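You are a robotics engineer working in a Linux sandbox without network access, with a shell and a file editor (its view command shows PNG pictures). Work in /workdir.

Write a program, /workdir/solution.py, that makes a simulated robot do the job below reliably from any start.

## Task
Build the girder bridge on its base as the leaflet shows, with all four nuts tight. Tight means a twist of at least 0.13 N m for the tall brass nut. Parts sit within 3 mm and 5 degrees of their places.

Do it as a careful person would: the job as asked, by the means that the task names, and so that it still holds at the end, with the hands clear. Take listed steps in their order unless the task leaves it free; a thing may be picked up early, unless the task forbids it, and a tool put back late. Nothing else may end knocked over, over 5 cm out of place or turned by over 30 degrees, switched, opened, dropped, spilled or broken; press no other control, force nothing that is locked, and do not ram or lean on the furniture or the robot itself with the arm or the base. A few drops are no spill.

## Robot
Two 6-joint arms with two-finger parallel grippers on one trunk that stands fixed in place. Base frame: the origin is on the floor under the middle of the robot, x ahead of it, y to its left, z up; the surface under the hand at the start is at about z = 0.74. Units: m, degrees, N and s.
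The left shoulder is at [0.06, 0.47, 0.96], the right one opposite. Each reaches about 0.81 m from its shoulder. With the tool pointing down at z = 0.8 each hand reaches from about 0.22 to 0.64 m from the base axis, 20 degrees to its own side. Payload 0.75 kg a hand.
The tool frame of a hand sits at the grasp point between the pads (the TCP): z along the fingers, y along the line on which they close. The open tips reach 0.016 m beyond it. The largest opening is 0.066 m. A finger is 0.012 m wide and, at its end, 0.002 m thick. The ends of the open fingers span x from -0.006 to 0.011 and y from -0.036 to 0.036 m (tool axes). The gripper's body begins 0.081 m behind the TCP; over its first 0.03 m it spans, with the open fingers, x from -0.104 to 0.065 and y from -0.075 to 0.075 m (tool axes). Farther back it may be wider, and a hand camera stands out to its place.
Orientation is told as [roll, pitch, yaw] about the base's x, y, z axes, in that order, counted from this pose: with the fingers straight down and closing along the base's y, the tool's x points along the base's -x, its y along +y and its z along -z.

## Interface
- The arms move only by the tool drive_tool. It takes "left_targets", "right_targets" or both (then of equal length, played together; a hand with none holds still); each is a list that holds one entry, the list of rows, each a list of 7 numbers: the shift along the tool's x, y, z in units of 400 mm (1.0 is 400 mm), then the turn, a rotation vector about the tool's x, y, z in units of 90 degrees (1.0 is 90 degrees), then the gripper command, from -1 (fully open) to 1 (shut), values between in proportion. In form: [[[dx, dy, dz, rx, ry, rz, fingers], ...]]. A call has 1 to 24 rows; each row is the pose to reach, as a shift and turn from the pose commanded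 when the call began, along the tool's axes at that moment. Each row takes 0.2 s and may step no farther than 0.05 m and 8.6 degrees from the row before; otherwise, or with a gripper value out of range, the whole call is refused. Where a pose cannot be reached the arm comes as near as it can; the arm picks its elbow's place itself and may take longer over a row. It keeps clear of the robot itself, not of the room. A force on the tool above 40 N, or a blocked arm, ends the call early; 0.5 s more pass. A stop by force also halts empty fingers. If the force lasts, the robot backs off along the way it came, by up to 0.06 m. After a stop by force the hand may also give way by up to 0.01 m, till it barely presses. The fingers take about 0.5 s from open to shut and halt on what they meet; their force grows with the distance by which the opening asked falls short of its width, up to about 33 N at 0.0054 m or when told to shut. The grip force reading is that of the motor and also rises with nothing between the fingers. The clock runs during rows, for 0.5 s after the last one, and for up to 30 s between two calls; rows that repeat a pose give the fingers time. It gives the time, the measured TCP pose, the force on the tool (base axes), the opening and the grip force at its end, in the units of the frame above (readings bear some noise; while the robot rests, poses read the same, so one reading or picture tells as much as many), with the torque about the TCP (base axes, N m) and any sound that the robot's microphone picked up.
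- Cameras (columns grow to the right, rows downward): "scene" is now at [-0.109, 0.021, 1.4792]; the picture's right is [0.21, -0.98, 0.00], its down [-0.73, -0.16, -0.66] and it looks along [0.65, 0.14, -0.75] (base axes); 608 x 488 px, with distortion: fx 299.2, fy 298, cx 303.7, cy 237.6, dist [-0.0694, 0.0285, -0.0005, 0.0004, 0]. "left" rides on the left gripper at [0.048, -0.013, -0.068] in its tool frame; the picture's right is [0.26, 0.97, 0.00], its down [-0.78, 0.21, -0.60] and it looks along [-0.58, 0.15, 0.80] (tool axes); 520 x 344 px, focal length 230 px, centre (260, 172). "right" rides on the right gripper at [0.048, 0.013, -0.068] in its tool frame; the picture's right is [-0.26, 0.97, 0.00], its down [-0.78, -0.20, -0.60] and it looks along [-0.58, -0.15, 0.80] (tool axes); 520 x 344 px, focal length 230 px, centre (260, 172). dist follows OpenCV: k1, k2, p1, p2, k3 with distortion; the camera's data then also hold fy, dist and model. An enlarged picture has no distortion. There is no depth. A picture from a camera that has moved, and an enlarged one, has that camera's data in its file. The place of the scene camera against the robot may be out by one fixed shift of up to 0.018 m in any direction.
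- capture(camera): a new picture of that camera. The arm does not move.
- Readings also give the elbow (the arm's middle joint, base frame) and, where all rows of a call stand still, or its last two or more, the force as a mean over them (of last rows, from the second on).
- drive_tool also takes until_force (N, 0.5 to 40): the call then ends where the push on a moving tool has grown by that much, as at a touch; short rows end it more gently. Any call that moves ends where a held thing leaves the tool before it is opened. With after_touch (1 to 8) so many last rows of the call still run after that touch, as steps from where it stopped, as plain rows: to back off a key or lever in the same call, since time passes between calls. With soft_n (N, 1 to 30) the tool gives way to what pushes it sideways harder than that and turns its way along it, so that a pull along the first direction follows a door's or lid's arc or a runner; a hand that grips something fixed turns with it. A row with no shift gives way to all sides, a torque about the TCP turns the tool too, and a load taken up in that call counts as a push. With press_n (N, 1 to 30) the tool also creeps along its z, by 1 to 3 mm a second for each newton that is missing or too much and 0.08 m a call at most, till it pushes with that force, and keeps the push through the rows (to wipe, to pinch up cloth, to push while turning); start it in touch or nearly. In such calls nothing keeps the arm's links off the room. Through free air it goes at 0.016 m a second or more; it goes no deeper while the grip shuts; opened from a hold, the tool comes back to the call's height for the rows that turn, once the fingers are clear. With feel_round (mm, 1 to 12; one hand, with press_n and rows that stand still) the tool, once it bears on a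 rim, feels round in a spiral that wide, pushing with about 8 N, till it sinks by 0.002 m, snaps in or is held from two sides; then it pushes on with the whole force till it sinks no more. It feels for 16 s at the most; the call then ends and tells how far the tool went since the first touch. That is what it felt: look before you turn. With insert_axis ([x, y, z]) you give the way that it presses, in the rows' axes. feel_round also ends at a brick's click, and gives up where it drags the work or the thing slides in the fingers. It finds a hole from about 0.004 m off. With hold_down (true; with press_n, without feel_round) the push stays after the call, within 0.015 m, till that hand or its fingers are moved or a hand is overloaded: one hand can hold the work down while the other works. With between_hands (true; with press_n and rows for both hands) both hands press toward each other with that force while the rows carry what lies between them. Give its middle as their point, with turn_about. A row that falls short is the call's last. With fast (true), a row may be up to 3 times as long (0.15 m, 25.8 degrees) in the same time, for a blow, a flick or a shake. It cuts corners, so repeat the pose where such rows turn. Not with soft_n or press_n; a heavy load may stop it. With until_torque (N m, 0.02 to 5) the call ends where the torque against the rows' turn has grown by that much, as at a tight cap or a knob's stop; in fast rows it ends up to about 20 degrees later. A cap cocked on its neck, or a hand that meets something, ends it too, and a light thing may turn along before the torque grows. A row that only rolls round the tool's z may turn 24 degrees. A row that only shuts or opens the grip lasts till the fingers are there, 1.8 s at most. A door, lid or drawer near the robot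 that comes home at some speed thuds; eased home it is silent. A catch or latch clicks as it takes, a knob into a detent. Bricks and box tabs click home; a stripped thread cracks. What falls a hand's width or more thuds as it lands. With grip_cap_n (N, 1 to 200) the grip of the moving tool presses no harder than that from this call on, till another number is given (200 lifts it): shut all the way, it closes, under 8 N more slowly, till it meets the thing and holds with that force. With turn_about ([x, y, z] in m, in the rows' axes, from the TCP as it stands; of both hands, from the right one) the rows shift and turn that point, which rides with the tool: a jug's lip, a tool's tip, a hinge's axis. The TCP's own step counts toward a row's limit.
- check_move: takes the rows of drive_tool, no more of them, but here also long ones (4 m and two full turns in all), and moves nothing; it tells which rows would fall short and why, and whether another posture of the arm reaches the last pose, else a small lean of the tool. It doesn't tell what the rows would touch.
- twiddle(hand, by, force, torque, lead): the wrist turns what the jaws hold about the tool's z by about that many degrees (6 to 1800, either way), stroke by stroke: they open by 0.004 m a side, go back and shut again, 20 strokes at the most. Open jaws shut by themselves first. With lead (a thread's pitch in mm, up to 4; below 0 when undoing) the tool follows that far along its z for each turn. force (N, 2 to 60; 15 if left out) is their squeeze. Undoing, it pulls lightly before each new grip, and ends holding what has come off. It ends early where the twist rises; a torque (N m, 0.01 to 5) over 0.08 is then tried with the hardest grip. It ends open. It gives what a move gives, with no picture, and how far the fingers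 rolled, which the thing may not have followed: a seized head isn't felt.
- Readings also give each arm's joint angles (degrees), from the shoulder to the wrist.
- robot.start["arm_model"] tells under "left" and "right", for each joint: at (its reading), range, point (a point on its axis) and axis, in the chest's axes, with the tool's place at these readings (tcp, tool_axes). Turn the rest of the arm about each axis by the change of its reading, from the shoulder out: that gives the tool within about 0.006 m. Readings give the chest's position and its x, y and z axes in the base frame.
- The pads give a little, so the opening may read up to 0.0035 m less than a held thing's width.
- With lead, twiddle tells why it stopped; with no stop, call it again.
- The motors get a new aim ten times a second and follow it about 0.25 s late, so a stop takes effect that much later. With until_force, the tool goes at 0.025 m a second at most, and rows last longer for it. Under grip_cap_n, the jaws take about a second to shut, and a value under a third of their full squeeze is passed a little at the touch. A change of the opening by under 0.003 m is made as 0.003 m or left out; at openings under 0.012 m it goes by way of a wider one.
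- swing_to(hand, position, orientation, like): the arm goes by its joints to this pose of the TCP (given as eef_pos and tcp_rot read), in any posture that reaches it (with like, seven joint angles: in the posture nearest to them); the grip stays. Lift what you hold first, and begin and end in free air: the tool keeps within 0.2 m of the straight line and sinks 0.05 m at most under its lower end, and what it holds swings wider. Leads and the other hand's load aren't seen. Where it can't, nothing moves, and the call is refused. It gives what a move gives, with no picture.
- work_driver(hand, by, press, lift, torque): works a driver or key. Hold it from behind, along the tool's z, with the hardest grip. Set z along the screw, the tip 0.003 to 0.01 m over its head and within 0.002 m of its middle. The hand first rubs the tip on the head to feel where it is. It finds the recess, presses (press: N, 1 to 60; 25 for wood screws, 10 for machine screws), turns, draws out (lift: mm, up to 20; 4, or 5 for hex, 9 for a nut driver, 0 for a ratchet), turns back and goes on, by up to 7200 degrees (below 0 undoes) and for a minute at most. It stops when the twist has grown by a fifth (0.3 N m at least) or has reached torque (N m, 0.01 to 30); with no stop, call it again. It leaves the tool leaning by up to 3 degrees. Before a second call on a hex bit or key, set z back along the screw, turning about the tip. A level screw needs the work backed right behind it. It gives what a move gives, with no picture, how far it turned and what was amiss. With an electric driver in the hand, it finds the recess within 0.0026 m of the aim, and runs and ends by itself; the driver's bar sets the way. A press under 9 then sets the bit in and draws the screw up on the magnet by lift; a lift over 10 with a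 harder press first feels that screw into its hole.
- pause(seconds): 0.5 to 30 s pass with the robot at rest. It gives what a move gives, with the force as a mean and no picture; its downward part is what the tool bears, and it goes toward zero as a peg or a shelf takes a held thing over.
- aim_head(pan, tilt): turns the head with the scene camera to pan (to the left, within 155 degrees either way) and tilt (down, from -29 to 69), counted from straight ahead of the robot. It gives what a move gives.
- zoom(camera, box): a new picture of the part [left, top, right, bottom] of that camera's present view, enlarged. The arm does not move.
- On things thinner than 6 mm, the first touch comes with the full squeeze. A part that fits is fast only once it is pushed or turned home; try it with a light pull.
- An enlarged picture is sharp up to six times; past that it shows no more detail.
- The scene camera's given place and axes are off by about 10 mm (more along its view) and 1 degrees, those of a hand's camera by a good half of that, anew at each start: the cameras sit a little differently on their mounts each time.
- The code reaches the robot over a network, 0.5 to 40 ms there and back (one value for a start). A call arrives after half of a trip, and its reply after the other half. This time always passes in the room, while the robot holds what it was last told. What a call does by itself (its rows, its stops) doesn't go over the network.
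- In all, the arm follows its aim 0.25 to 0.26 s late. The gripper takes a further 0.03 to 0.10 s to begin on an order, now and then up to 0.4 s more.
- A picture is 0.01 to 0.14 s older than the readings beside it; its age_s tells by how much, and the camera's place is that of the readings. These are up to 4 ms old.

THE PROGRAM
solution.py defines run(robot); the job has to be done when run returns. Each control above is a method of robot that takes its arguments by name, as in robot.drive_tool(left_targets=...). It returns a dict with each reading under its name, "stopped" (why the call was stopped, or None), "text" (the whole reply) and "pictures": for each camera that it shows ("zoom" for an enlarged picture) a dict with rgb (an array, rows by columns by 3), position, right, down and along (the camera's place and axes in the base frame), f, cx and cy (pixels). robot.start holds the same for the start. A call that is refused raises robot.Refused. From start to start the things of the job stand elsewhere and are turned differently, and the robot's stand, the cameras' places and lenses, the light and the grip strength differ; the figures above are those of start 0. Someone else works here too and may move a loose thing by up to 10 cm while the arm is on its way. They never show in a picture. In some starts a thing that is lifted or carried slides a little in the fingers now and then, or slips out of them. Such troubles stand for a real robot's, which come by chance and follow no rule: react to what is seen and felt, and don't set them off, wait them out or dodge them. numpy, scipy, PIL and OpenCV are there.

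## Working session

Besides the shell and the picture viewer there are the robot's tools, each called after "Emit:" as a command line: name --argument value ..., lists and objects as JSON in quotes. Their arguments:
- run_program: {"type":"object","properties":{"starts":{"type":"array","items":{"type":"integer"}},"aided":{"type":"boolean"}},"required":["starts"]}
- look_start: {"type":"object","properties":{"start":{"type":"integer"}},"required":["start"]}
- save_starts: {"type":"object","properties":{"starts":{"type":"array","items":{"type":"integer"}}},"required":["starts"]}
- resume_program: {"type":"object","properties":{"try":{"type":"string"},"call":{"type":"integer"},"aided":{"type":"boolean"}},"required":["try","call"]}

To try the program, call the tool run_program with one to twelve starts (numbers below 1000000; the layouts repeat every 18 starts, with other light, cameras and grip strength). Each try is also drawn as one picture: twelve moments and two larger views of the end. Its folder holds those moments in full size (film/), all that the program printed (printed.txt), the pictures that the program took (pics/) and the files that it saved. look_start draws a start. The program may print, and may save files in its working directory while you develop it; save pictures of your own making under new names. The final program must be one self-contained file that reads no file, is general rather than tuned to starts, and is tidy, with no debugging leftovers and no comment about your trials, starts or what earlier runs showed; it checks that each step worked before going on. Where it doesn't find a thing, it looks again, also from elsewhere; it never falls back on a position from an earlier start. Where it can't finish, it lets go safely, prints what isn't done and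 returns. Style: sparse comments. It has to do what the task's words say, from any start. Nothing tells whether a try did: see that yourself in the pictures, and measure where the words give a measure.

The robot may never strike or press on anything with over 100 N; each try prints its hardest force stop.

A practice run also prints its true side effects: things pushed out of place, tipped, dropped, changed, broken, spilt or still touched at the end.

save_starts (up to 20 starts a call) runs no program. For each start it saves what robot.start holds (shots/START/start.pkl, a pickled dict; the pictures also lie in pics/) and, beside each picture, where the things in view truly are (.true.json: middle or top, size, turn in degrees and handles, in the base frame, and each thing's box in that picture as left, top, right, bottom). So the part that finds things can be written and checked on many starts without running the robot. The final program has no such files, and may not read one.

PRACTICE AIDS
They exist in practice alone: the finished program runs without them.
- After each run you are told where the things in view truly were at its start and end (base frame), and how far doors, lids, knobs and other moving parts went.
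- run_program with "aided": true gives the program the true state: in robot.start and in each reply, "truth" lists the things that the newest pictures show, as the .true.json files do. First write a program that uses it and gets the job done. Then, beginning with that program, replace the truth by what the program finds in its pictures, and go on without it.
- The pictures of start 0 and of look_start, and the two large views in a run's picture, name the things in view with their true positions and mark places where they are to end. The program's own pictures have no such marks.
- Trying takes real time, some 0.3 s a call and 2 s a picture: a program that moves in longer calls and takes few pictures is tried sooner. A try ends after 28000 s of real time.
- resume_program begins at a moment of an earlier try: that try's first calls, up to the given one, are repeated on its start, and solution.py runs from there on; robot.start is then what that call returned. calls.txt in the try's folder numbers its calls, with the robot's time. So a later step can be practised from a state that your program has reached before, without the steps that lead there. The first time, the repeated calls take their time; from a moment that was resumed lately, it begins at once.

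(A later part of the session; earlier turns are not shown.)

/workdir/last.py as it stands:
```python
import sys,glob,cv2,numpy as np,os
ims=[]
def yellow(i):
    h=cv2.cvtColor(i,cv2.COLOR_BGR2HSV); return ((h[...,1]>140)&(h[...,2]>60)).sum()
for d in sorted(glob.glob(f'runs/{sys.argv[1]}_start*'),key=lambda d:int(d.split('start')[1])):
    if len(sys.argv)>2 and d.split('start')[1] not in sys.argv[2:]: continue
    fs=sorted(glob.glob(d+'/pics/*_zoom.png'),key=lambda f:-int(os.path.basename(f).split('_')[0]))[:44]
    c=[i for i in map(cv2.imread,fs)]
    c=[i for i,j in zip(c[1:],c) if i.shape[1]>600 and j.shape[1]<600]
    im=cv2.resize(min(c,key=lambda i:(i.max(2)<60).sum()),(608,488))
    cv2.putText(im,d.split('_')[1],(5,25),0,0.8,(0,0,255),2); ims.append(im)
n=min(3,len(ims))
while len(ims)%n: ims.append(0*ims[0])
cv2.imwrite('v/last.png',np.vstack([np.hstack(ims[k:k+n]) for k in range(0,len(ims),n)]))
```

View /workdir/v/last.png

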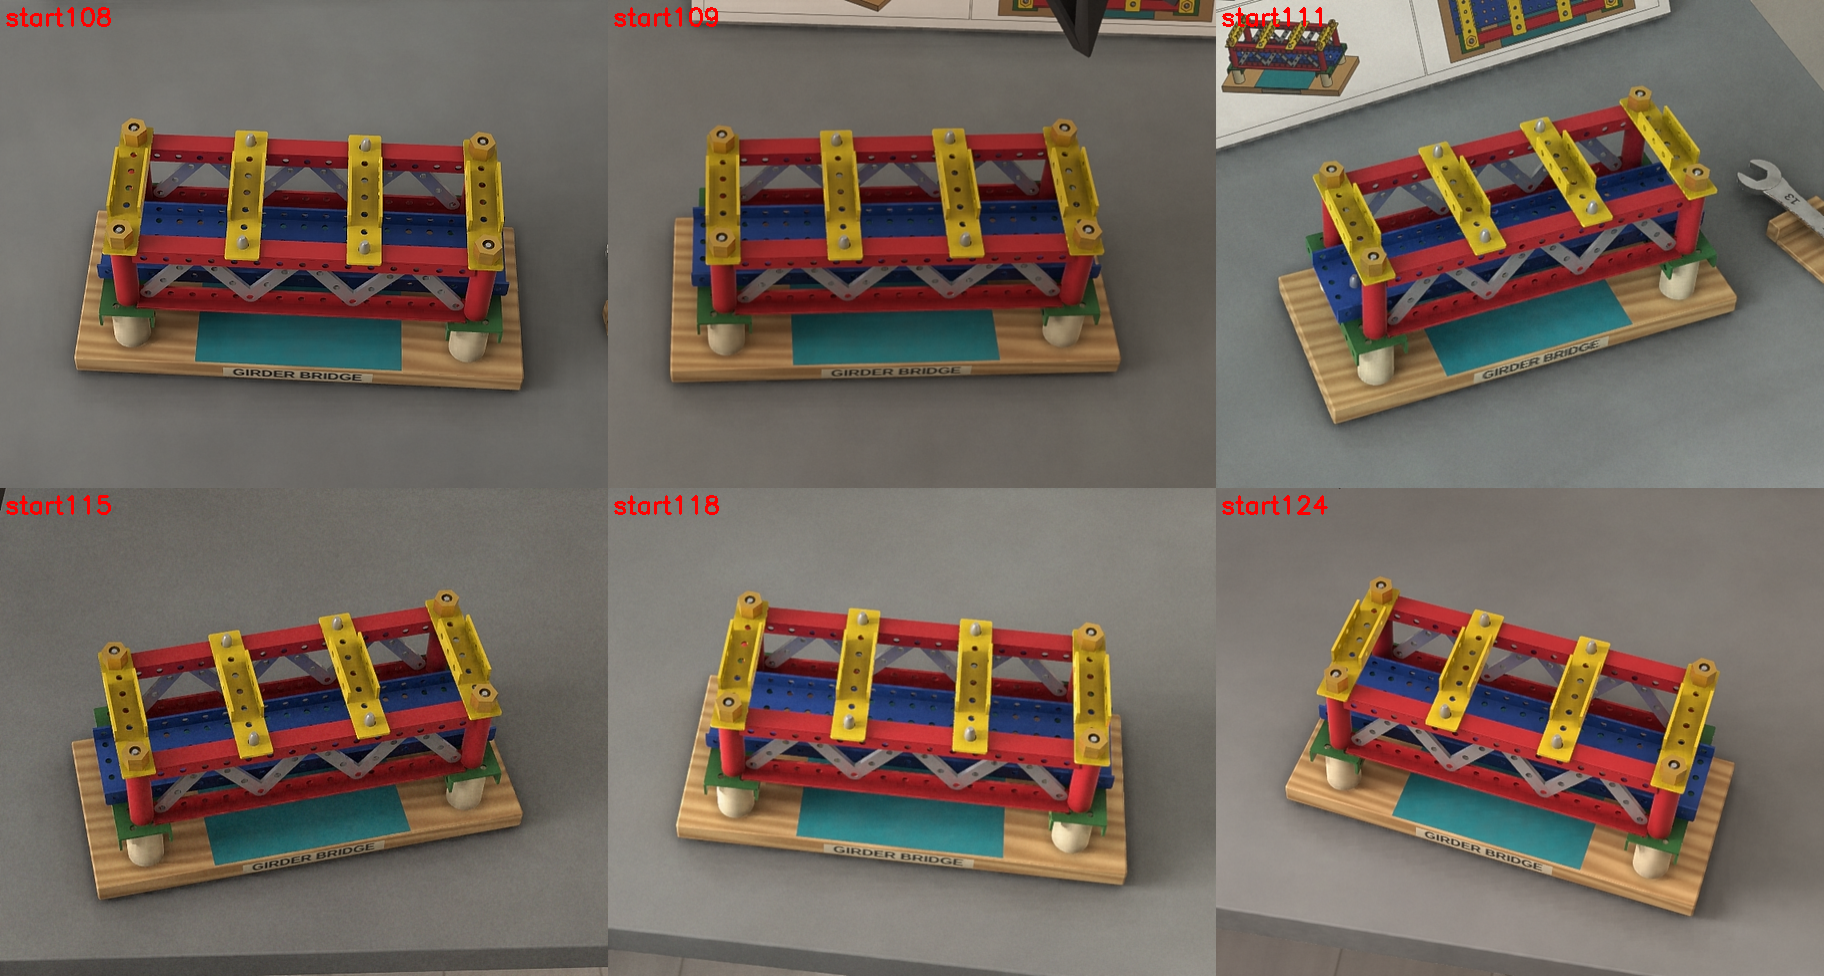

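Emit:
run_program --starts '[110,113,116,117,121,125]'

```text
start 110: the program ran to its end; ended at 2727 s after 2112 calls; force stops 0; side effects: none; picture: runs/057_start110/film.png
truly, at the start (base frame, m): bridge base middle [0.53, 0.003, 0.798], turned -86.0 degrees; cream pier middle [0.507, 0.34, 0.758], turned 27.0 degrees; cream pier middle [0.712, 0.279, 0.758], turned -150.0 degrees; cream pier middle [0.555, 0.358, 0.758], turned 76.0 degrees; cream pier middle [0.616, 0.174, 0.758], turned -89.0 degrees; green cross girder middle [0.543, 0.25, 0.75], turned 169.0 degrees; green cross girder middle [0.314, 0.324, 0.75], turned 79.0 degrees; blue bridge deck middle [0.413, 0.025, 0.746], turned -90.0 degrees; red side truss middle [0.35, -0.029, 0.77], turned -91.0 degrees; red side truss middle [0.294, -0.033, 0.77], turned 77.0 degrees; yellow top tie middle [0.722, 0.353, 0.746], turned -152.0 degrees; yellow top tie middle [0.392, 0.217, 0.746], turned -120.0 degrees; yellow top tie middle [0.374, 0.376, 0.746], turned 82.0 degrees; yellow top tie middle [0.439, 0.338, 0.746], turned -82.0 degrees; tall brass nut middle [0.613, -0.219, 0.745], turned 134.0 degrees; tall brass nut middle [0.589, -0.176, 0.745], turned -55.0 degrees
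truly, at the end (base frame, m): bridge base middle [0.525, 0.002, 0.798], turned -87.0 degrees; cream pier middle [0.569, -0.097, 0.774], turned 6.0 degrees; cream pier middle [0.493, -0.101, 0.774], turned -168.0 degrees; cream pier middle [0.482, 0.101, 0.774], turned 47.0 degrees; green cross girder middle [0.519, 0.104, 0.792], turned -177.0 degrees; green cross girder middle [0.53, -0.099, 0.792], turned 3.0 degrees; blue bridge deck middle [0.524, 0.002, 0.799], turned 93.0 degrees; red side truss middle [0.563, 0.004, 0.824], turned -87.0 degrees; red side truss middle [0.487, 0.0, 0.824], turned 93.0 degrees; yellow top tie middle [0.531, -0.099, 0.851], turned -177.0 degrees; yellow top tie middle [0.523, 0.036, 0.851], turned 3.0 degrees; yellow top tie middle [0.527, -0.031, 0.851], turned 3.0 degrees; yellow top tie middle [0.519, 0.104, 0.851], turned 3.0 degrees; tall brass nut middle [0.557, 0.105, 0.852], turned 53.0 degrees; tall brass nut middle [0.481, 0.101, 0.852], turned -131.0 degrees; tall brass nut middle [0.493, -0.102, 0.852], turned -68.0 degrees
Setback: the pier is not where it was.
The bridge is built and its four nuts are tight.

start 113: the program ran to its end; ended at 2667 s after 2102 calls; force stops 0; side effects: none; picture: runs/057_start113/film.png
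truly, at the start (base frame, m): bridge base middle [0.528, -0.025, 0.798], turned -90.0 degrees; cream pier middle [0.661, 0.278, 0.758], turned 22.0 degrees; cream pier middle [0.653, -0.042, 0.758], turned -174.0 degrees; cream pier middle [0.285, 0.135, 0.758], turned 174.0 degrees; cream pier middle [0.59, 0.27, 0.758], turned 177.0 degrees; green cross girder middle [0.591, 0.15, 0.75], turned 169.0 degrees; green cross girder middle [0.42, 0.143, 0.75], turned -2.0 degrees; blue bridge deck middle [0.414, -0.036, 0.746], turned -85.0 degrees; red side truss middle [0.348, -0.03, 0.77], turned -88.0 degrees; red side truss middle [0.302, -0.034, 0.77], turned -91.0 degrees; yellow top tie middle [0.326, 0.222, 0.746], turned -36.0 degrees; yellow top tie middle [0.314, 0.335, 0.746], turned -54.0 degrees; yellow top tie middle [0.458, 0.25, 0.746], turned -53.0 degrees; yellow top tie middle [0.669, 0.376, 0.746], turned 38.0 degrees; tall brass nut middle [0.56, -0.221, 0.745], turned -174.0 degrees; tall brass nut middle [0.517, -0.193, 0.745], turned -129.0 degrees
truly, at the end (base frame, m): bridge base middle [0.538, -0.016, 0.798], turned -89.0 degrees; cream pier middle [0.574, 0.086, 0.774], turned -12.0 degrees; cream pier middle [0.501, -0.118, 0.774], turned 152.0 degrees; cream pier middle [0.499, 0.085, 0.774], turned 160.0 degrees; green cross girder middle [0.536, 0.086, 0.792], turned -179.0 degrees; green cross girder middle [0.539, -0.117, 0.792], turned -179.0 degrees; blue bridge deck middle [0.537, -0.015, 0.799], turned -89.0 degrees; red side truss middle [0.576, -0.016, 0.824], turned -89.0 degrees; red side truss middle [0.5, -0.016, 0.824], turned -89.0 degrees; yellow top tie middle [0.537, 0.086, 0.851], turned 1.0 degrees; yellow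 top tie middle [0.538, -0.05, 0.851], turned -179.0 degrees; yellow top tie middle [0.537, 0.018, 0.851], turned 1.0 degrees; yellow top tie middle [0.539, -0.117, 0.851], turned 1.0 degrees; tall brass nut middle [0.575, 0.086, 0.852], turned -8.0 degrees; tall brass nut middle [0.498, 0.085, 0.852], turned -3.0 degrees; cross screwdriver middle [0.413, 0.42, 0.755], turned 0.0 degrees
Setback: the pier is not where it was.
The bridge is built and its four nuts are tight.

start 116: the program ran to its end; ended at 2711 s after 2136 calls; force stops 0; side effects: none; picture: runs/057_start116/film.png
truly, at the start (base frame, m): bridge base middle [0.528, -0.025, 0.798], turned -90.0 degrees; cream pier middle [0.656, 0.227, 0.758], turned 11.0 degrees; cream pier middle [0.686, 0.291, 0.758], turned 19.0 degrees; cream pier middle [0.371, 0.26, 0.758], turned 129.0 degrees; cream pier middle [0.615, 0.053, 0.758], turned 88.0 degrees; green cross girder middle [0.568, 0.17, 0.75], turned 142.0 degrees; green cross girder middle [0.391, 0.189, 0.75], turned 8.0 degrees; blue bridge deck middle [0.426, -0.024, 0.746], turned -90.0 degrees; red side truss middle [0.346, 0.009, 0.77], turned -86.0 degrees; red side truss middle [0.282, 0.006, 0.77], turned -92.0 degrees; yellow top tie middle [0.296, 0.258, 0.746], turned -102.0 degrees; yellow top tie middle [0.391, 0.328, 0.746], turned 147.0 degrees; yellow top tie middle [0.617, 0.316, 0.746], turned -134.0 degrees; yellow top tie middle [0.502, 0.28, 0.746], turned 158.0 degrees; tall brass nut middle [0.516, -0.268, 0.745], turned 167.0 degrees; tall brass nut middle [0.578, -0.254, 0.745], turned -109.0 degrees
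truly, at the end (base frame, m): bridge base middle [0.525, -0.006, 0.798], turned -89.0 degrees; cream pier middle [0.561, 0.096, 0.774], turned -51.0 degrees; cream pier middle [0.49, -0.108, 0.774], turned -69.0 degrees; cream pier middle [0.486, 0.095, 0.774], turned 99.0 degrees; green cross girder middle [0.523, 0.096, 0.792], turned -179.0 degrees; green cross girder middle [0.528, -0.108, 0.792], turned 1.0 degrees; blue bridge deck middle [0.525, -0.006, 0.799], turned -89.0 degrees; red side truss middle [0.563, -0.005, 0.824], turned -89.0 degrees; red side truss middle [0.487, -0.007, 0.824], turned -89.0 degrees; yellow top tie middle [0.527, -0.108, 0.851], turned -179.0 degrees; yellow top tie middle [0.526, -0.04, 0.851], turned 2.0 degrees; yellow top tie middle [0.524, 0.027, 0.851], turned -179.0 degrees; yellow top tie middle [0.523, 0.096, 0.851], turned -179.0 degrees; tall brass nut middle [0.561, 0.096, 0.852], turned 57.0 degrees; cross screwdriver middle [0.413, 0.42, 0.755], turned 0.0 degrees; screw stand middle [0.398, 0.545, 0.745], turned -90.0 degrees
Setback: the pier is not where it was.
Setback: the deck has slipped out of the fingers.
The bridge is built and its four nuts are tight.

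start 117: the program ran to its end; ended at 2653 s after 2121 calls; force stops 0; side effects: none; picture: runs/057_start117/film.png
truly, at the start (base frame, m): bridge base middle [0.522, -0.066, 0.798], turned -89.0 degrees; cream pier middle [0.393, 0.207, 0.758], turned -170.0 degrees; cream pier middle [0.626, 0.155, 0.758], turned 146.0 degrees; cream pier middle [0.589, 0.1, 0.758], turned -72.0 degrees; cream pier middle [0.684, 0.343, 0.758], turned 100.0 degrees; green cross girder middle [0.473, 0.283, 0.75], turned -92.0 degrees; green cross girder middle [0.457, 0.109, 0.75], turned 9.0 degrees; blue bridge deck middle [0.413, -0.075, 0.746], turned -90.0 degrees; red side truss middle [0.345, -0.137, 0.77], turned -95.0 degrees; red side truss middle [0.277, -0.078, 0.77], turned -90.0 degrees; yellow top tie middle [0.297, 0.198, 0.746], turned -74.0 degrees; yellow top tie middle [0.479, 0.182, 0.746], turned 173.0 degrees; yellow top tie middle [0.336, 0.298, 0.746], turned 161.0 degrees; yellow top tie middle [0.329, 0.089, 0.746], turned -15.0 degrees; tall brass nut middle [0.575, -0.257, 0.745], turned 62.0 degrees; tall brass nut middle [0.634, -0.075, 0.745], turned -35.0 degrees
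truly, at the end (base frame, m): bridge base middle [0.505, -0.073, 0.798], turned -90.0 degrees; cream pier middle [0.468, -0.175, 0.774], turned 158.0 degrees; cream pier middle [0.544, -0.175, 0.774], turned 88.0 degrees; cream pier middle [0.543, 0.028, 0.774], turned -111.0 degrees; cream pier middle [0.467, 0.028, 0.774], turned 71.0 degrees; green cross girder middle [0.504, 0.028, 0.792], turned -180.0 degrees; green cross girder middle [0.505, -0.175, 0.792], turned -180.0 degrees; blue bridge deck middle [0.504, -0.074, 0.799], turned -90.0 degrees; red side truss middle [0.544, -0.073, 0.824], turned -90.0 degrees; red side truss middle [0.467, -0.074, 0.824], turned -90.0 degrees; yellow top tie middle [0.505, -0.108, 0.851], turned -180.0 degrees; yellow top tie middle [0.505, 0.028, 0.851], turned -180.0 degrees; yellow top tie middle [0.505, -0.04, 0.851], turned 0.0 degrees; yellow top tie middle [0.506, -0.175, 0.851], turned -180.0 degrees; tall brass nut middle [0.468, -0.175, 0.852], turned 169.0 degrees; tall brass nut middle [0.543, 0.028, 0.852], turned 114.0 degrees
The bridge is built and its four nuts are tight.

start 121: the program ran to its end; ended at 2511 s after 2017 calls; force stops 1, the hardest at 40 N; side effects: none; picture: runs/057_start121/film.png
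truly, at the start (base frame, m): bridge base middle [0.518, 0.025, 0.798], turned -91.0 degrees; cream pier middle [0.605, 0.315, 0.758], turned 18.0 degrees; cream pier middle [0.611, 0.251, 0.758], turned -64.0 degrees; cream pier middle [0.688, 0.316, 0.758], turned 111.0 degrees; cream pier middle [0.619, 0.066, 0.758], turned -42.0 degrees; green cross girder middle [0.516, 0.257, 0.75], turned -41.0 degrees; green cross girder middle [0.39, 0.249, 0.75], turned 30.0 degrees; blue bridge deck middle [0.406, -0.005, 0.746], turned -86.0 degrees; red side truss middle [0.339, 0.026, 0.77], turned -93.0 degrees; red side truss middle [0.282, 0.067, 0.77], turned -93.0 degrees; yellow top tie middle [0.288, 0.253, 0.746], turned -84.0 degrees; yellow top tie middle [0.409, 0.355, 0.746], turned -174.0 degrees; yellow top tie middle [0.409, 0.415, 0.746], turned 0.0 degrees; yellow top tie middle [0.644, 0.425, 0.746], turned 34.0 degrees; tall brass nut middle [0.574, -0.19, 0.745], turned -108.0 degrees; tall brass nut middle [0.488, -0.23, 0.745], turned 108.0 degrees
truly, at the end (base frame, m): bridge base middle [0.52, 0.04, 0.798], turned -91.0 degrees; cream pier middle [0.484, 0.142, 0.774], turned -19.0 degrees; cream pier middle [0.56, 0.14, 0.774], turned -87.0 degrees; cream pier middle [0.48, -0.061, 0.774], turned 53.0 degrees; green cross girder middle [0.522, 0.141, 0.792], turned -1.0 degrees; green cross girder middle [0.517, -0.062, 0.792], turned 179.0 degrees; blue bridge deck middle [0.519, 0.04, 0.799], turned -91.0 degrees; red side truss middle [0.558, 0.039, 0.824], turned -91.0 degrees; red side truss middle [0.482, 0.04, 0.824], turned -91.0 degrees; yellow top tie middle [0.52, 0.073, 0.851], turned -1.0 degrees; yellow top tie middle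 [0.522, 0.141, 0.851], turned 179.0 degrees; yellow top tie middle [0.518, -0.062, 0.851], turned 179.0 degrees; yellow top tie middle [0.519, 0.006, 0.851], turned -1.0 degrees; tall brass nut middle [0.484, 0.142, 0.852], turned -68.0 degrees; tall brass nut middle [0.479, -0.061, 0.852], turned -130.0 degrees; cross screwdriver middle [0.413, 0.47, 0.755], turned 0.0 degrees
Setback: the right arm was stopped: stopped in row 3 (right hand): the force on the tool passed its limit at 40 N (the readings are from after the stop); the commanded pose is now the measured one.
Setback: the right arm was stopped: out of reach.
The bridge is built and its four nuts are tight.

start 125: the program ran to its end; ended at 2524 s after 2046 calls; force stops 0; side effects: none; picture: runs/057_start125/film.png
truly, at the start (base frame, m): bridge base middle [0.532, -0.069, 0.798], turned -90.0 degrees; cream pier middle [0.625, 0.054, 0.758], turned 25.0 degrees; cream pier middle [0.375, 0.296, 0.758], turned 108.0 degrees; cream pier middle [0.527, 0.315, 0.758], turned -138.0 degrees; cream pier middle [0.629, 0.314, 0.758], turned -42.0 degrees; green cross girder middle [0.547, 0.149, 0.75], turned -15.0 degrees; green cross girder middle [0.408, 0.129, 0.75], turned -26.0 degrees; blue bridge deck middle [0.428, -0.067, 0.746], turned -89.0 degrees; red side truss middle [0.337, -0.053, 0.77], turned -93.0 degrees; red side truss middle [0.289, -0.068, 0.77], turned -96.0 degrees; yellow top tie middle [0.301, 0.119, 0.746], turned -91.0 degrees; yellow top tie middle [0.325, 0.221, 0.746], turned -2.0 degrees; yellow top tie middle [0.541, 0.222, 0.746], turned -166.0 degrees; yellow top tie middle [0.458, 0.273, 0.746], turned 101.0 degrees; tall brass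 nut middle [0.445, -0.223, 0.745], turned 103.0 degrees; tall brass nut middle [0.624, -0.092, 0.745], turned -169.0 degrees
truly, at the end (base frame, m): bridge base middle [0.529, -0.068, 0.798], turned -88.0 degrees; cream pier middle [0.563, 0.035, 0.774], turned 0.0 degrees; cream pier middle [0.495, -0.171, 0.774], turned 22.0 degrees; cream pier middle [0.487, 0.032, 0.774], turned -60.0 degrees; green cross girder middle [0.524, 0.034, 0.792], turned 2.0 degrees; green cross girder middle [0.532, -0.169, 0.792], turned -178.0 degrees; blue bridge deck middle [0.528, -0.067, 0.799], turned -88.0 degrees; red side truss middle [0.567, -0.066, 0.824], turned -88.0 degrees; red side truss middle [0.491, -0.069, 0.824], turned -88.0 degrees; yellow top tie middle [0.53, -0.101, 0.851], turned 2.0 degrees; yellow top tie middle [0.525, 0.034, 0.851], turned 2.0 degrees; yellow top tie middle [0.527, -0.034, 0.851], turned -178.0 degrees; yellow top tie middle [0.533, -0.169, 0.851], turned 2.0 degrees; tall brass nut middle [0.562, 0.035, 0.852], turned -1.0 degrees; tall brass nut middle [0.486, 0.032, 0.852], turned -10.0 degrees; tall brass nut middle [0.571, -0.168, 0.852], turned 115.0 degrees
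Setback: the tie is not where it was.
The bridge is built and its four nuts are tight.
```

```bash
cd /workdir && cmp solution.py solution_056.py && python last.py 057 && cat runs/057_start121/printed.txt && grep -n -i "force on the tool\|passed its limit\|stopped" runs/057_start121/calls.txt | head -20; head -5 runs/057_start121/calls.txt | cut -c1-300
```

```text
Setback: the right arm was stopped: stopped in row 3 (right hand): the force on the tool passed its limit at 40 N (the readings are from after the stop); the commanded pose is now the measured one.
Setback: the right arm was stopped: out of reach.
The bridge is built and its four nuts are tight.
1 1.7 s swing_to
2 3.6 s swing_to
3 3.7 s zoom
4 3.7 s zoom
5 3.7 s zoom
```

View /workdir/v/last.png

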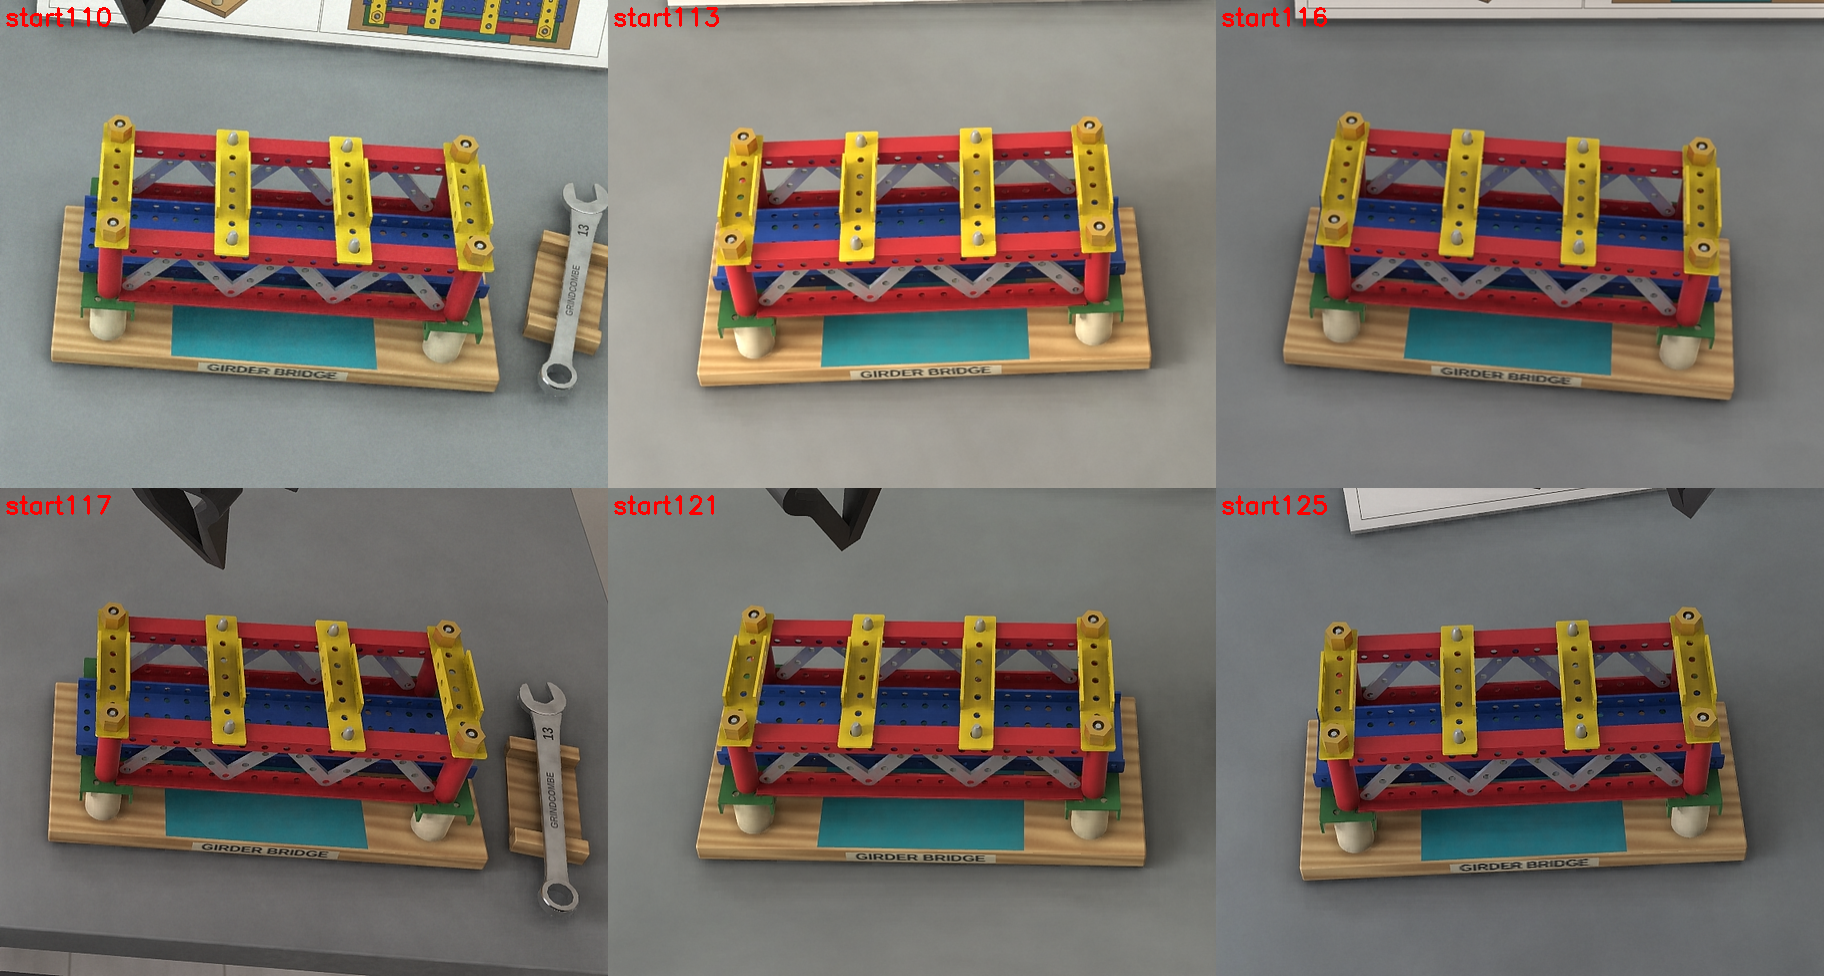

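```bash
cd /workdir && ls runs/057_start121 && cat sv.py && python sv.py 057_start121; awk '{print $4}' runs/057_start121/calls.txt | sort | uniq -c; awk 'NF>4' runs/057_start121/calls.txt | head; echo ----; grep -n "open(\|imwrite\|pickle\|truth\|print(\|import " solution.py; echo; grep -c "#" solution.py; grep -n "#" solution.py | head -60; python -m pyflakes solution.py 2>&1 | head
```

```text
calls.txt
film
film.png
pics
printed.txt
solution.py
import sys,glob,os,cv2,numpy as np
d='runs/'+sys.argv[1]
fs=sorted(glob.glob(d+'/pics/*.png'),key=lambda f:int(os.path.basename(f).split('_')[0]))
from PIL import Image
big=[Image.open(f).size[0]>600 for f in fs]
starts=[k for k in range(1,len(fs)-7) if all(big[k:k+7]) and not big[k-1]]
print([(k,os.path.basename(fs[k])) for k in starts],len(fs))
if len(sys.argv)>2:
    rows=[]
    for a in sys.argv[2:]:
        ks=eval(a); ims=[cv2.resize(cv2.imread(fs[k]),(400,290)) for k in ks]
        for k,i in zip(ks,ims): cv2.putText(i,str(k),(5,22),0,0.7,(0,0,255),2)
        rows.append(np.hstack(ims))
    cv2.imwrite('v/a.png',np.vstack(rows))
[(3, '003_zoom.png'), (236, '550_zoom.png'), (446, '1103_zoom.png'), (659, '2035_zoom.png')] 679
    194 capture
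   1337 drive_tool
      4 swing_to
    482 zoom
----
2:from collections import namedtuple
3:from itertools import product
5:import cv2
6:import numpy as np
7:from scipy import ndimage
8:from scipy.linalg import block_diag
9:from scipy.optimize import least_squares
10:from scipy.spatial import ConvexHull
11:from scipy.spatial.transform import Rotation as Rot
2349:                print(f'Setback: {trouble}.')
2367:                print(f'Setback: {trouble}.')
2369:        print('Not done: ' + '; '.join(left) + '.' if left else 'The bridge is built and its four nuts are tight.')

26
21:# ---------------------------------------------------------------- poses and arm kinematics
121:# ---------------------------------------------------------------- fitting solid models to pictures
123:# hue (degrees), its tolerance, least and most saturation, in white-balanced log-chroma
453:# ---------------------------------------------------------------- the kit and the gripper (mm; origin at the bottom middle, x along the length)
459:# sections of a finger: z, its span in x, and its span in y beyond half the opening
483:# balls (x, y, z, radius) that fill the rail and its corners, the camera, the motor, the depth camera and the wrist
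551:        self.tipped = [edge @ pose(spin(1, -tilt * DEG)) @ inv(edge) @ flat(0, 0, 0, yaw * DEG) for tilt, yaw in tilts]  # from here it falls upright
620:NUT.seated_shape = hexagon('gold')  # its sides mirror the yellow tie
621:# two shallow grips that clear the tie: with the nut on the wrist's axis, and in the middle of the pads, where they bear more torque
627:# ---------------------------------------------------------------- what stands on the table
909:        # only the leaflets behind the base are tall, and they lean back; past the table's end, the wall would pass for one
919:        if self.safe is None:  # whatever lies between things that stand on the table is table
923:# ---------------------------------------------------------------- one arm: calibration, moves, looks
926:# joint offsets, the arm's stand and the camera's mount
929:# what the soft joints need on top of a posture: on the way, at the end of a stroke down, and further for going up again
1335:# ---------------------------------------------------------------- choosing grips and places to set things down
1339:FRONT = 0.42  # nearer the robot than this, a part that falls may bounce off the table
1395:            if not upright:  # the fingers must come down past the part itself, and shut on nothing else
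1716:# ---------------------------------------------------------------- taking a part, and putting it where it goes
1720:# where to look for a part in the fingers: its pivot (degrees) and its slide along the tool's x and z (mm)
1814:        if kind is NUT and width > 14 * MM:  # a sudden squeeze on its corners can shoot it out
1825:        if kind is NUT and arm.grip[1, 1] > 0.9:  # the pads turn its flats their way
1894:        if kind.round:  # a turn about its own axis cannot be seen
2082:        nut.tightenings = min(nut.tightenings + snug, 4)  # a reading that comes again and again needs less margin
2092:# ---------------------------------------------------------------- the job
2310:        # every nut gets a few turns before any is run down, so that no tie can tip off its other rod
python3.13: No module named pyflakes
```

View /workdir/runs/057_start121/film.png

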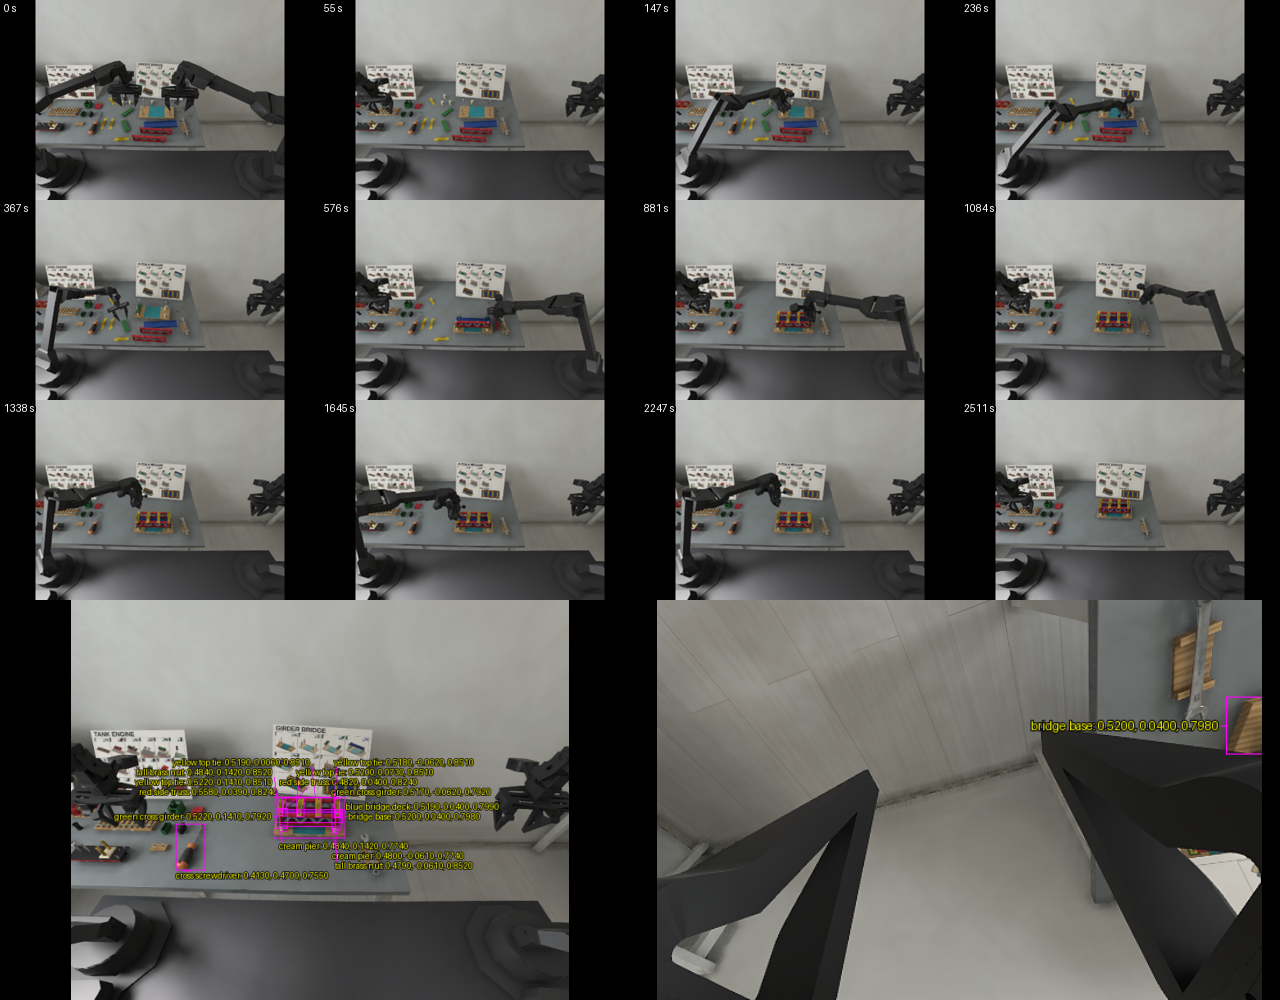

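```bash
cd /workdir && python sv.py 057_start121 'range(227,232)' 'range(232,237)' 'range(437,442)' 'range(442,447)' && sed -n 2300,2375p solution.py
```

```text
[(3, '003_zoom.png'), (236, '550_zoom.png'), (446, '1103_zoom.png'), (659, '2035_zoom.png')] 679
            self.survey()
        self.pushes += 1
        self.push(self.home)
        return True

    def step(self):
        """Does the next thing; False when nothing is left."""
        kind = self.due()
        uncalibrated = [arm for arm in self.arms if not arm.calibrated]
        doubtful = next((part for part in self.room.loose() if part.vague or part.near is not None), None)
        # every nut gets a few turns before any is run down, so that no tie can tip off its other rod
        slack = [nut for nut in self.slack_nuts() if kind is None or nut.clearance() > 5 * MM]
        if uncalibrated:
            self.calibrate(uncalibrated[0])
        elif doubtful:
            self.examine(doubtful) if doubtful.vague else self.verify(doubtful, doubtful.near)
        elif slack:
            self.run_down(slack[0])
        elif kind:
            slide = kind is TRUSS and len(self.open_seats(TRUSS)) == 2 and self.slides < 4 and self.planner.station(self.askew())
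            self.slide_base(slide) if slide else self.fetch(kind)
        elif not self.audited:
            self.audit()
        else:
            return self.push_back()
        return True

    def empty_hands(self, blindly):
        for arm in self.arms:
            if arm.held:
                self.hands.set_down(self.planner.put_away(self.use(arm)), blindly)

    def recover(self, setbacks):
        for arm in self.arms:
            self.hands.let_go(arm)
        self.survey()
        self.empty_hands(setbacks > 1)

    def work(self, step):
        """Takes steps while they get it on, and tells whether it got through; after a setback it looks afresh and empties its hands."""
        unsure, setbacks, steps, furthest = True, 0, 0, 0
        while setbacks < 12 and steps < 50:
            try:
                if unsure:
                    self.recover(setbacks)
                    unsure = False
                elif not step():
                    return True
            except Exception as trouble:
                print(f'Setback: {trouble}.')
                setbacks, unsure = setbacks + 1, True
            steps, progress = steps + 1, sum(1 + part.tight for part in self.room.seated())
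            if progress > furthest:
                setbacks, steps, self.slides, furthest = 0, 0, 0, progress
        return False

    def build(self):
        """Builds the bridge; if it cannot be completed, the nuts that are on still get tightened and the base goes back."""
        if not self.work(self.step):
            self.work(self.tighten)
            self.work(self.push_back)

    def finish(self):
        for action in [lambda arm=arm: self.hands.let_go(arm) for arm in self.arms] + [lambda: self.empty_hands(True)] + [arm.park for arm in self.arms]:
            try:
                action()
            except Exception as trouble:
                print(f'Setback: {trouble}.')
        left = self.undone()
        print('Not done: ' + '; '.join(left) + '.' if left else 'The bridge is built and its four nuts are tight.')


def run(robot):
    job = Job(robot)
    job.build()
    job.finish()
```

View /workdir/v/a.png

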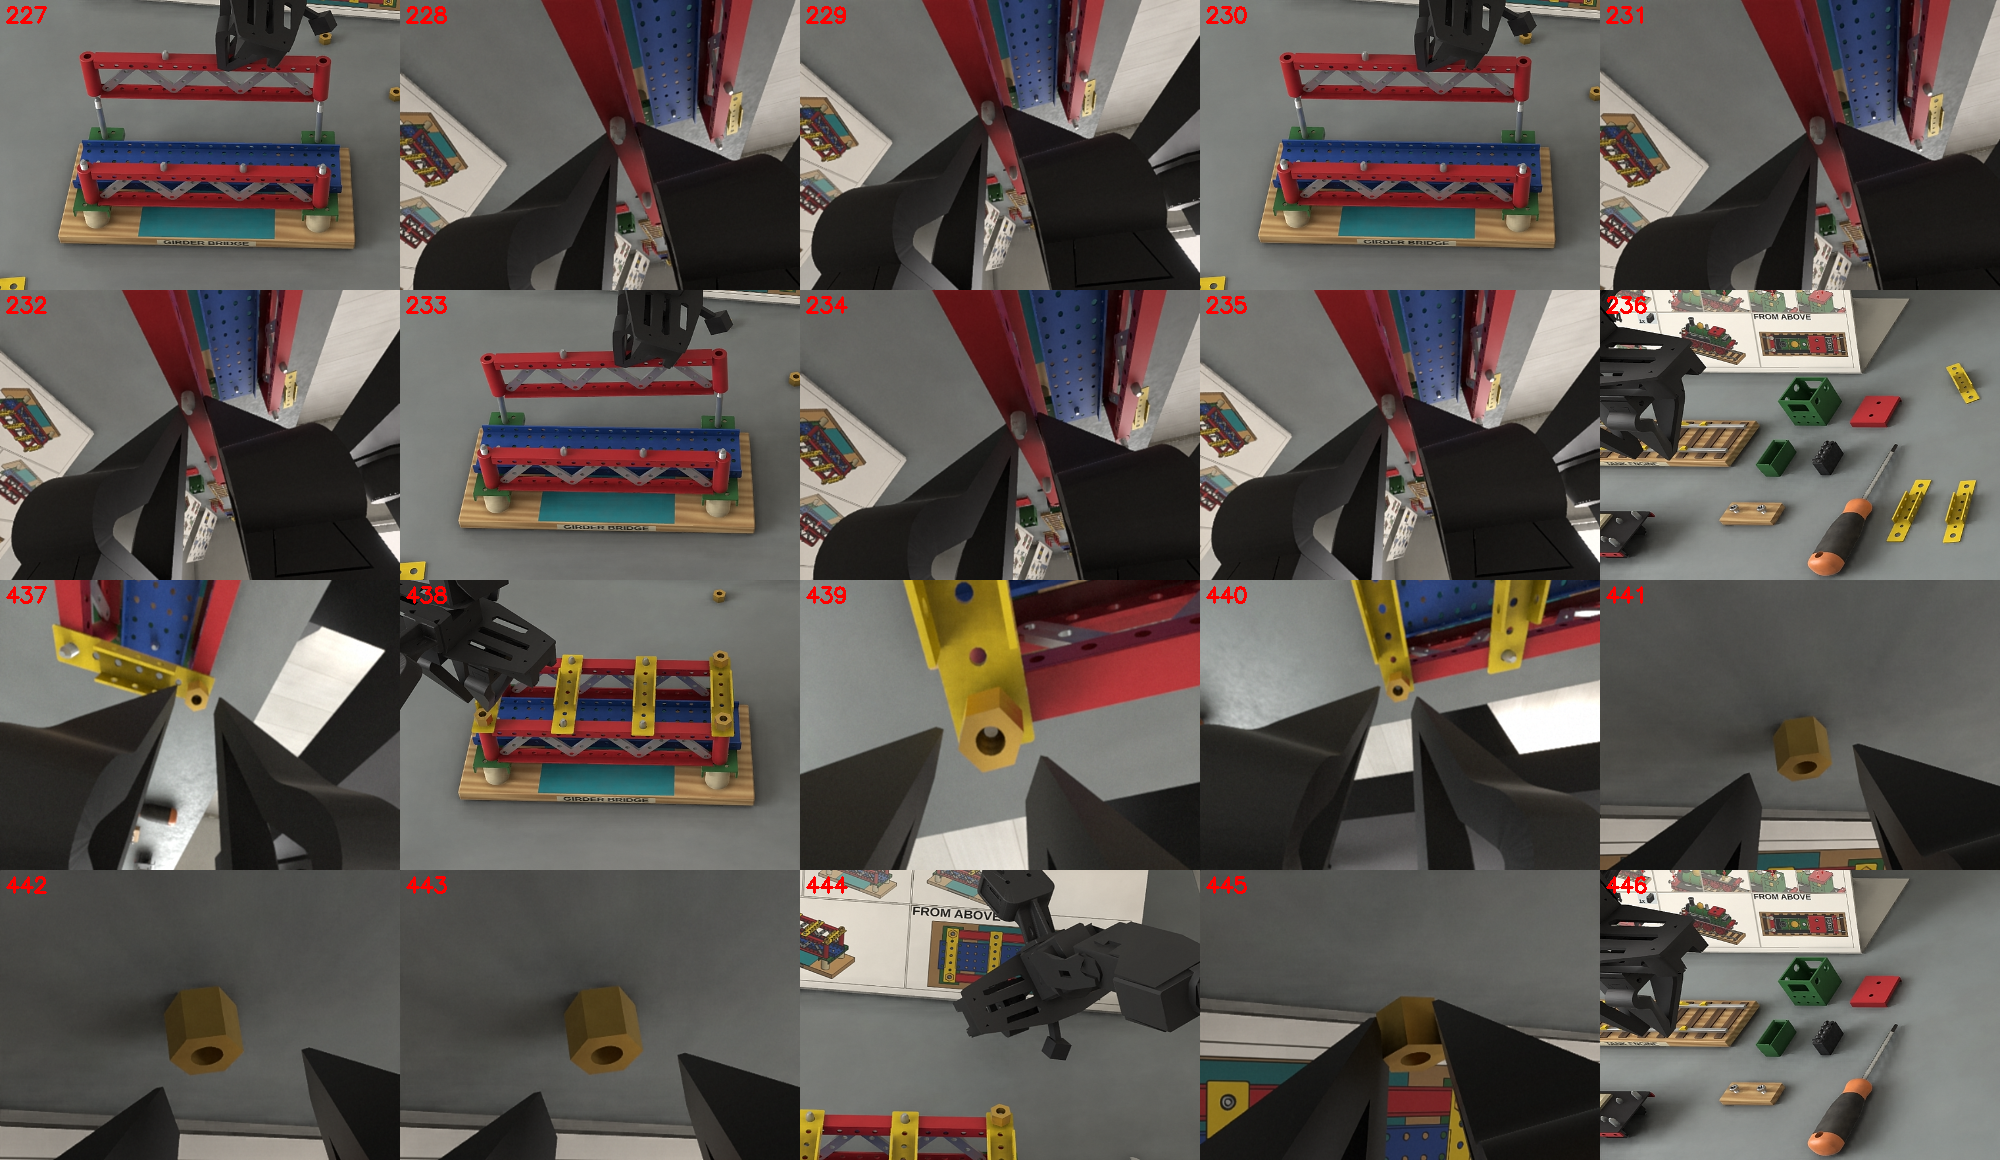

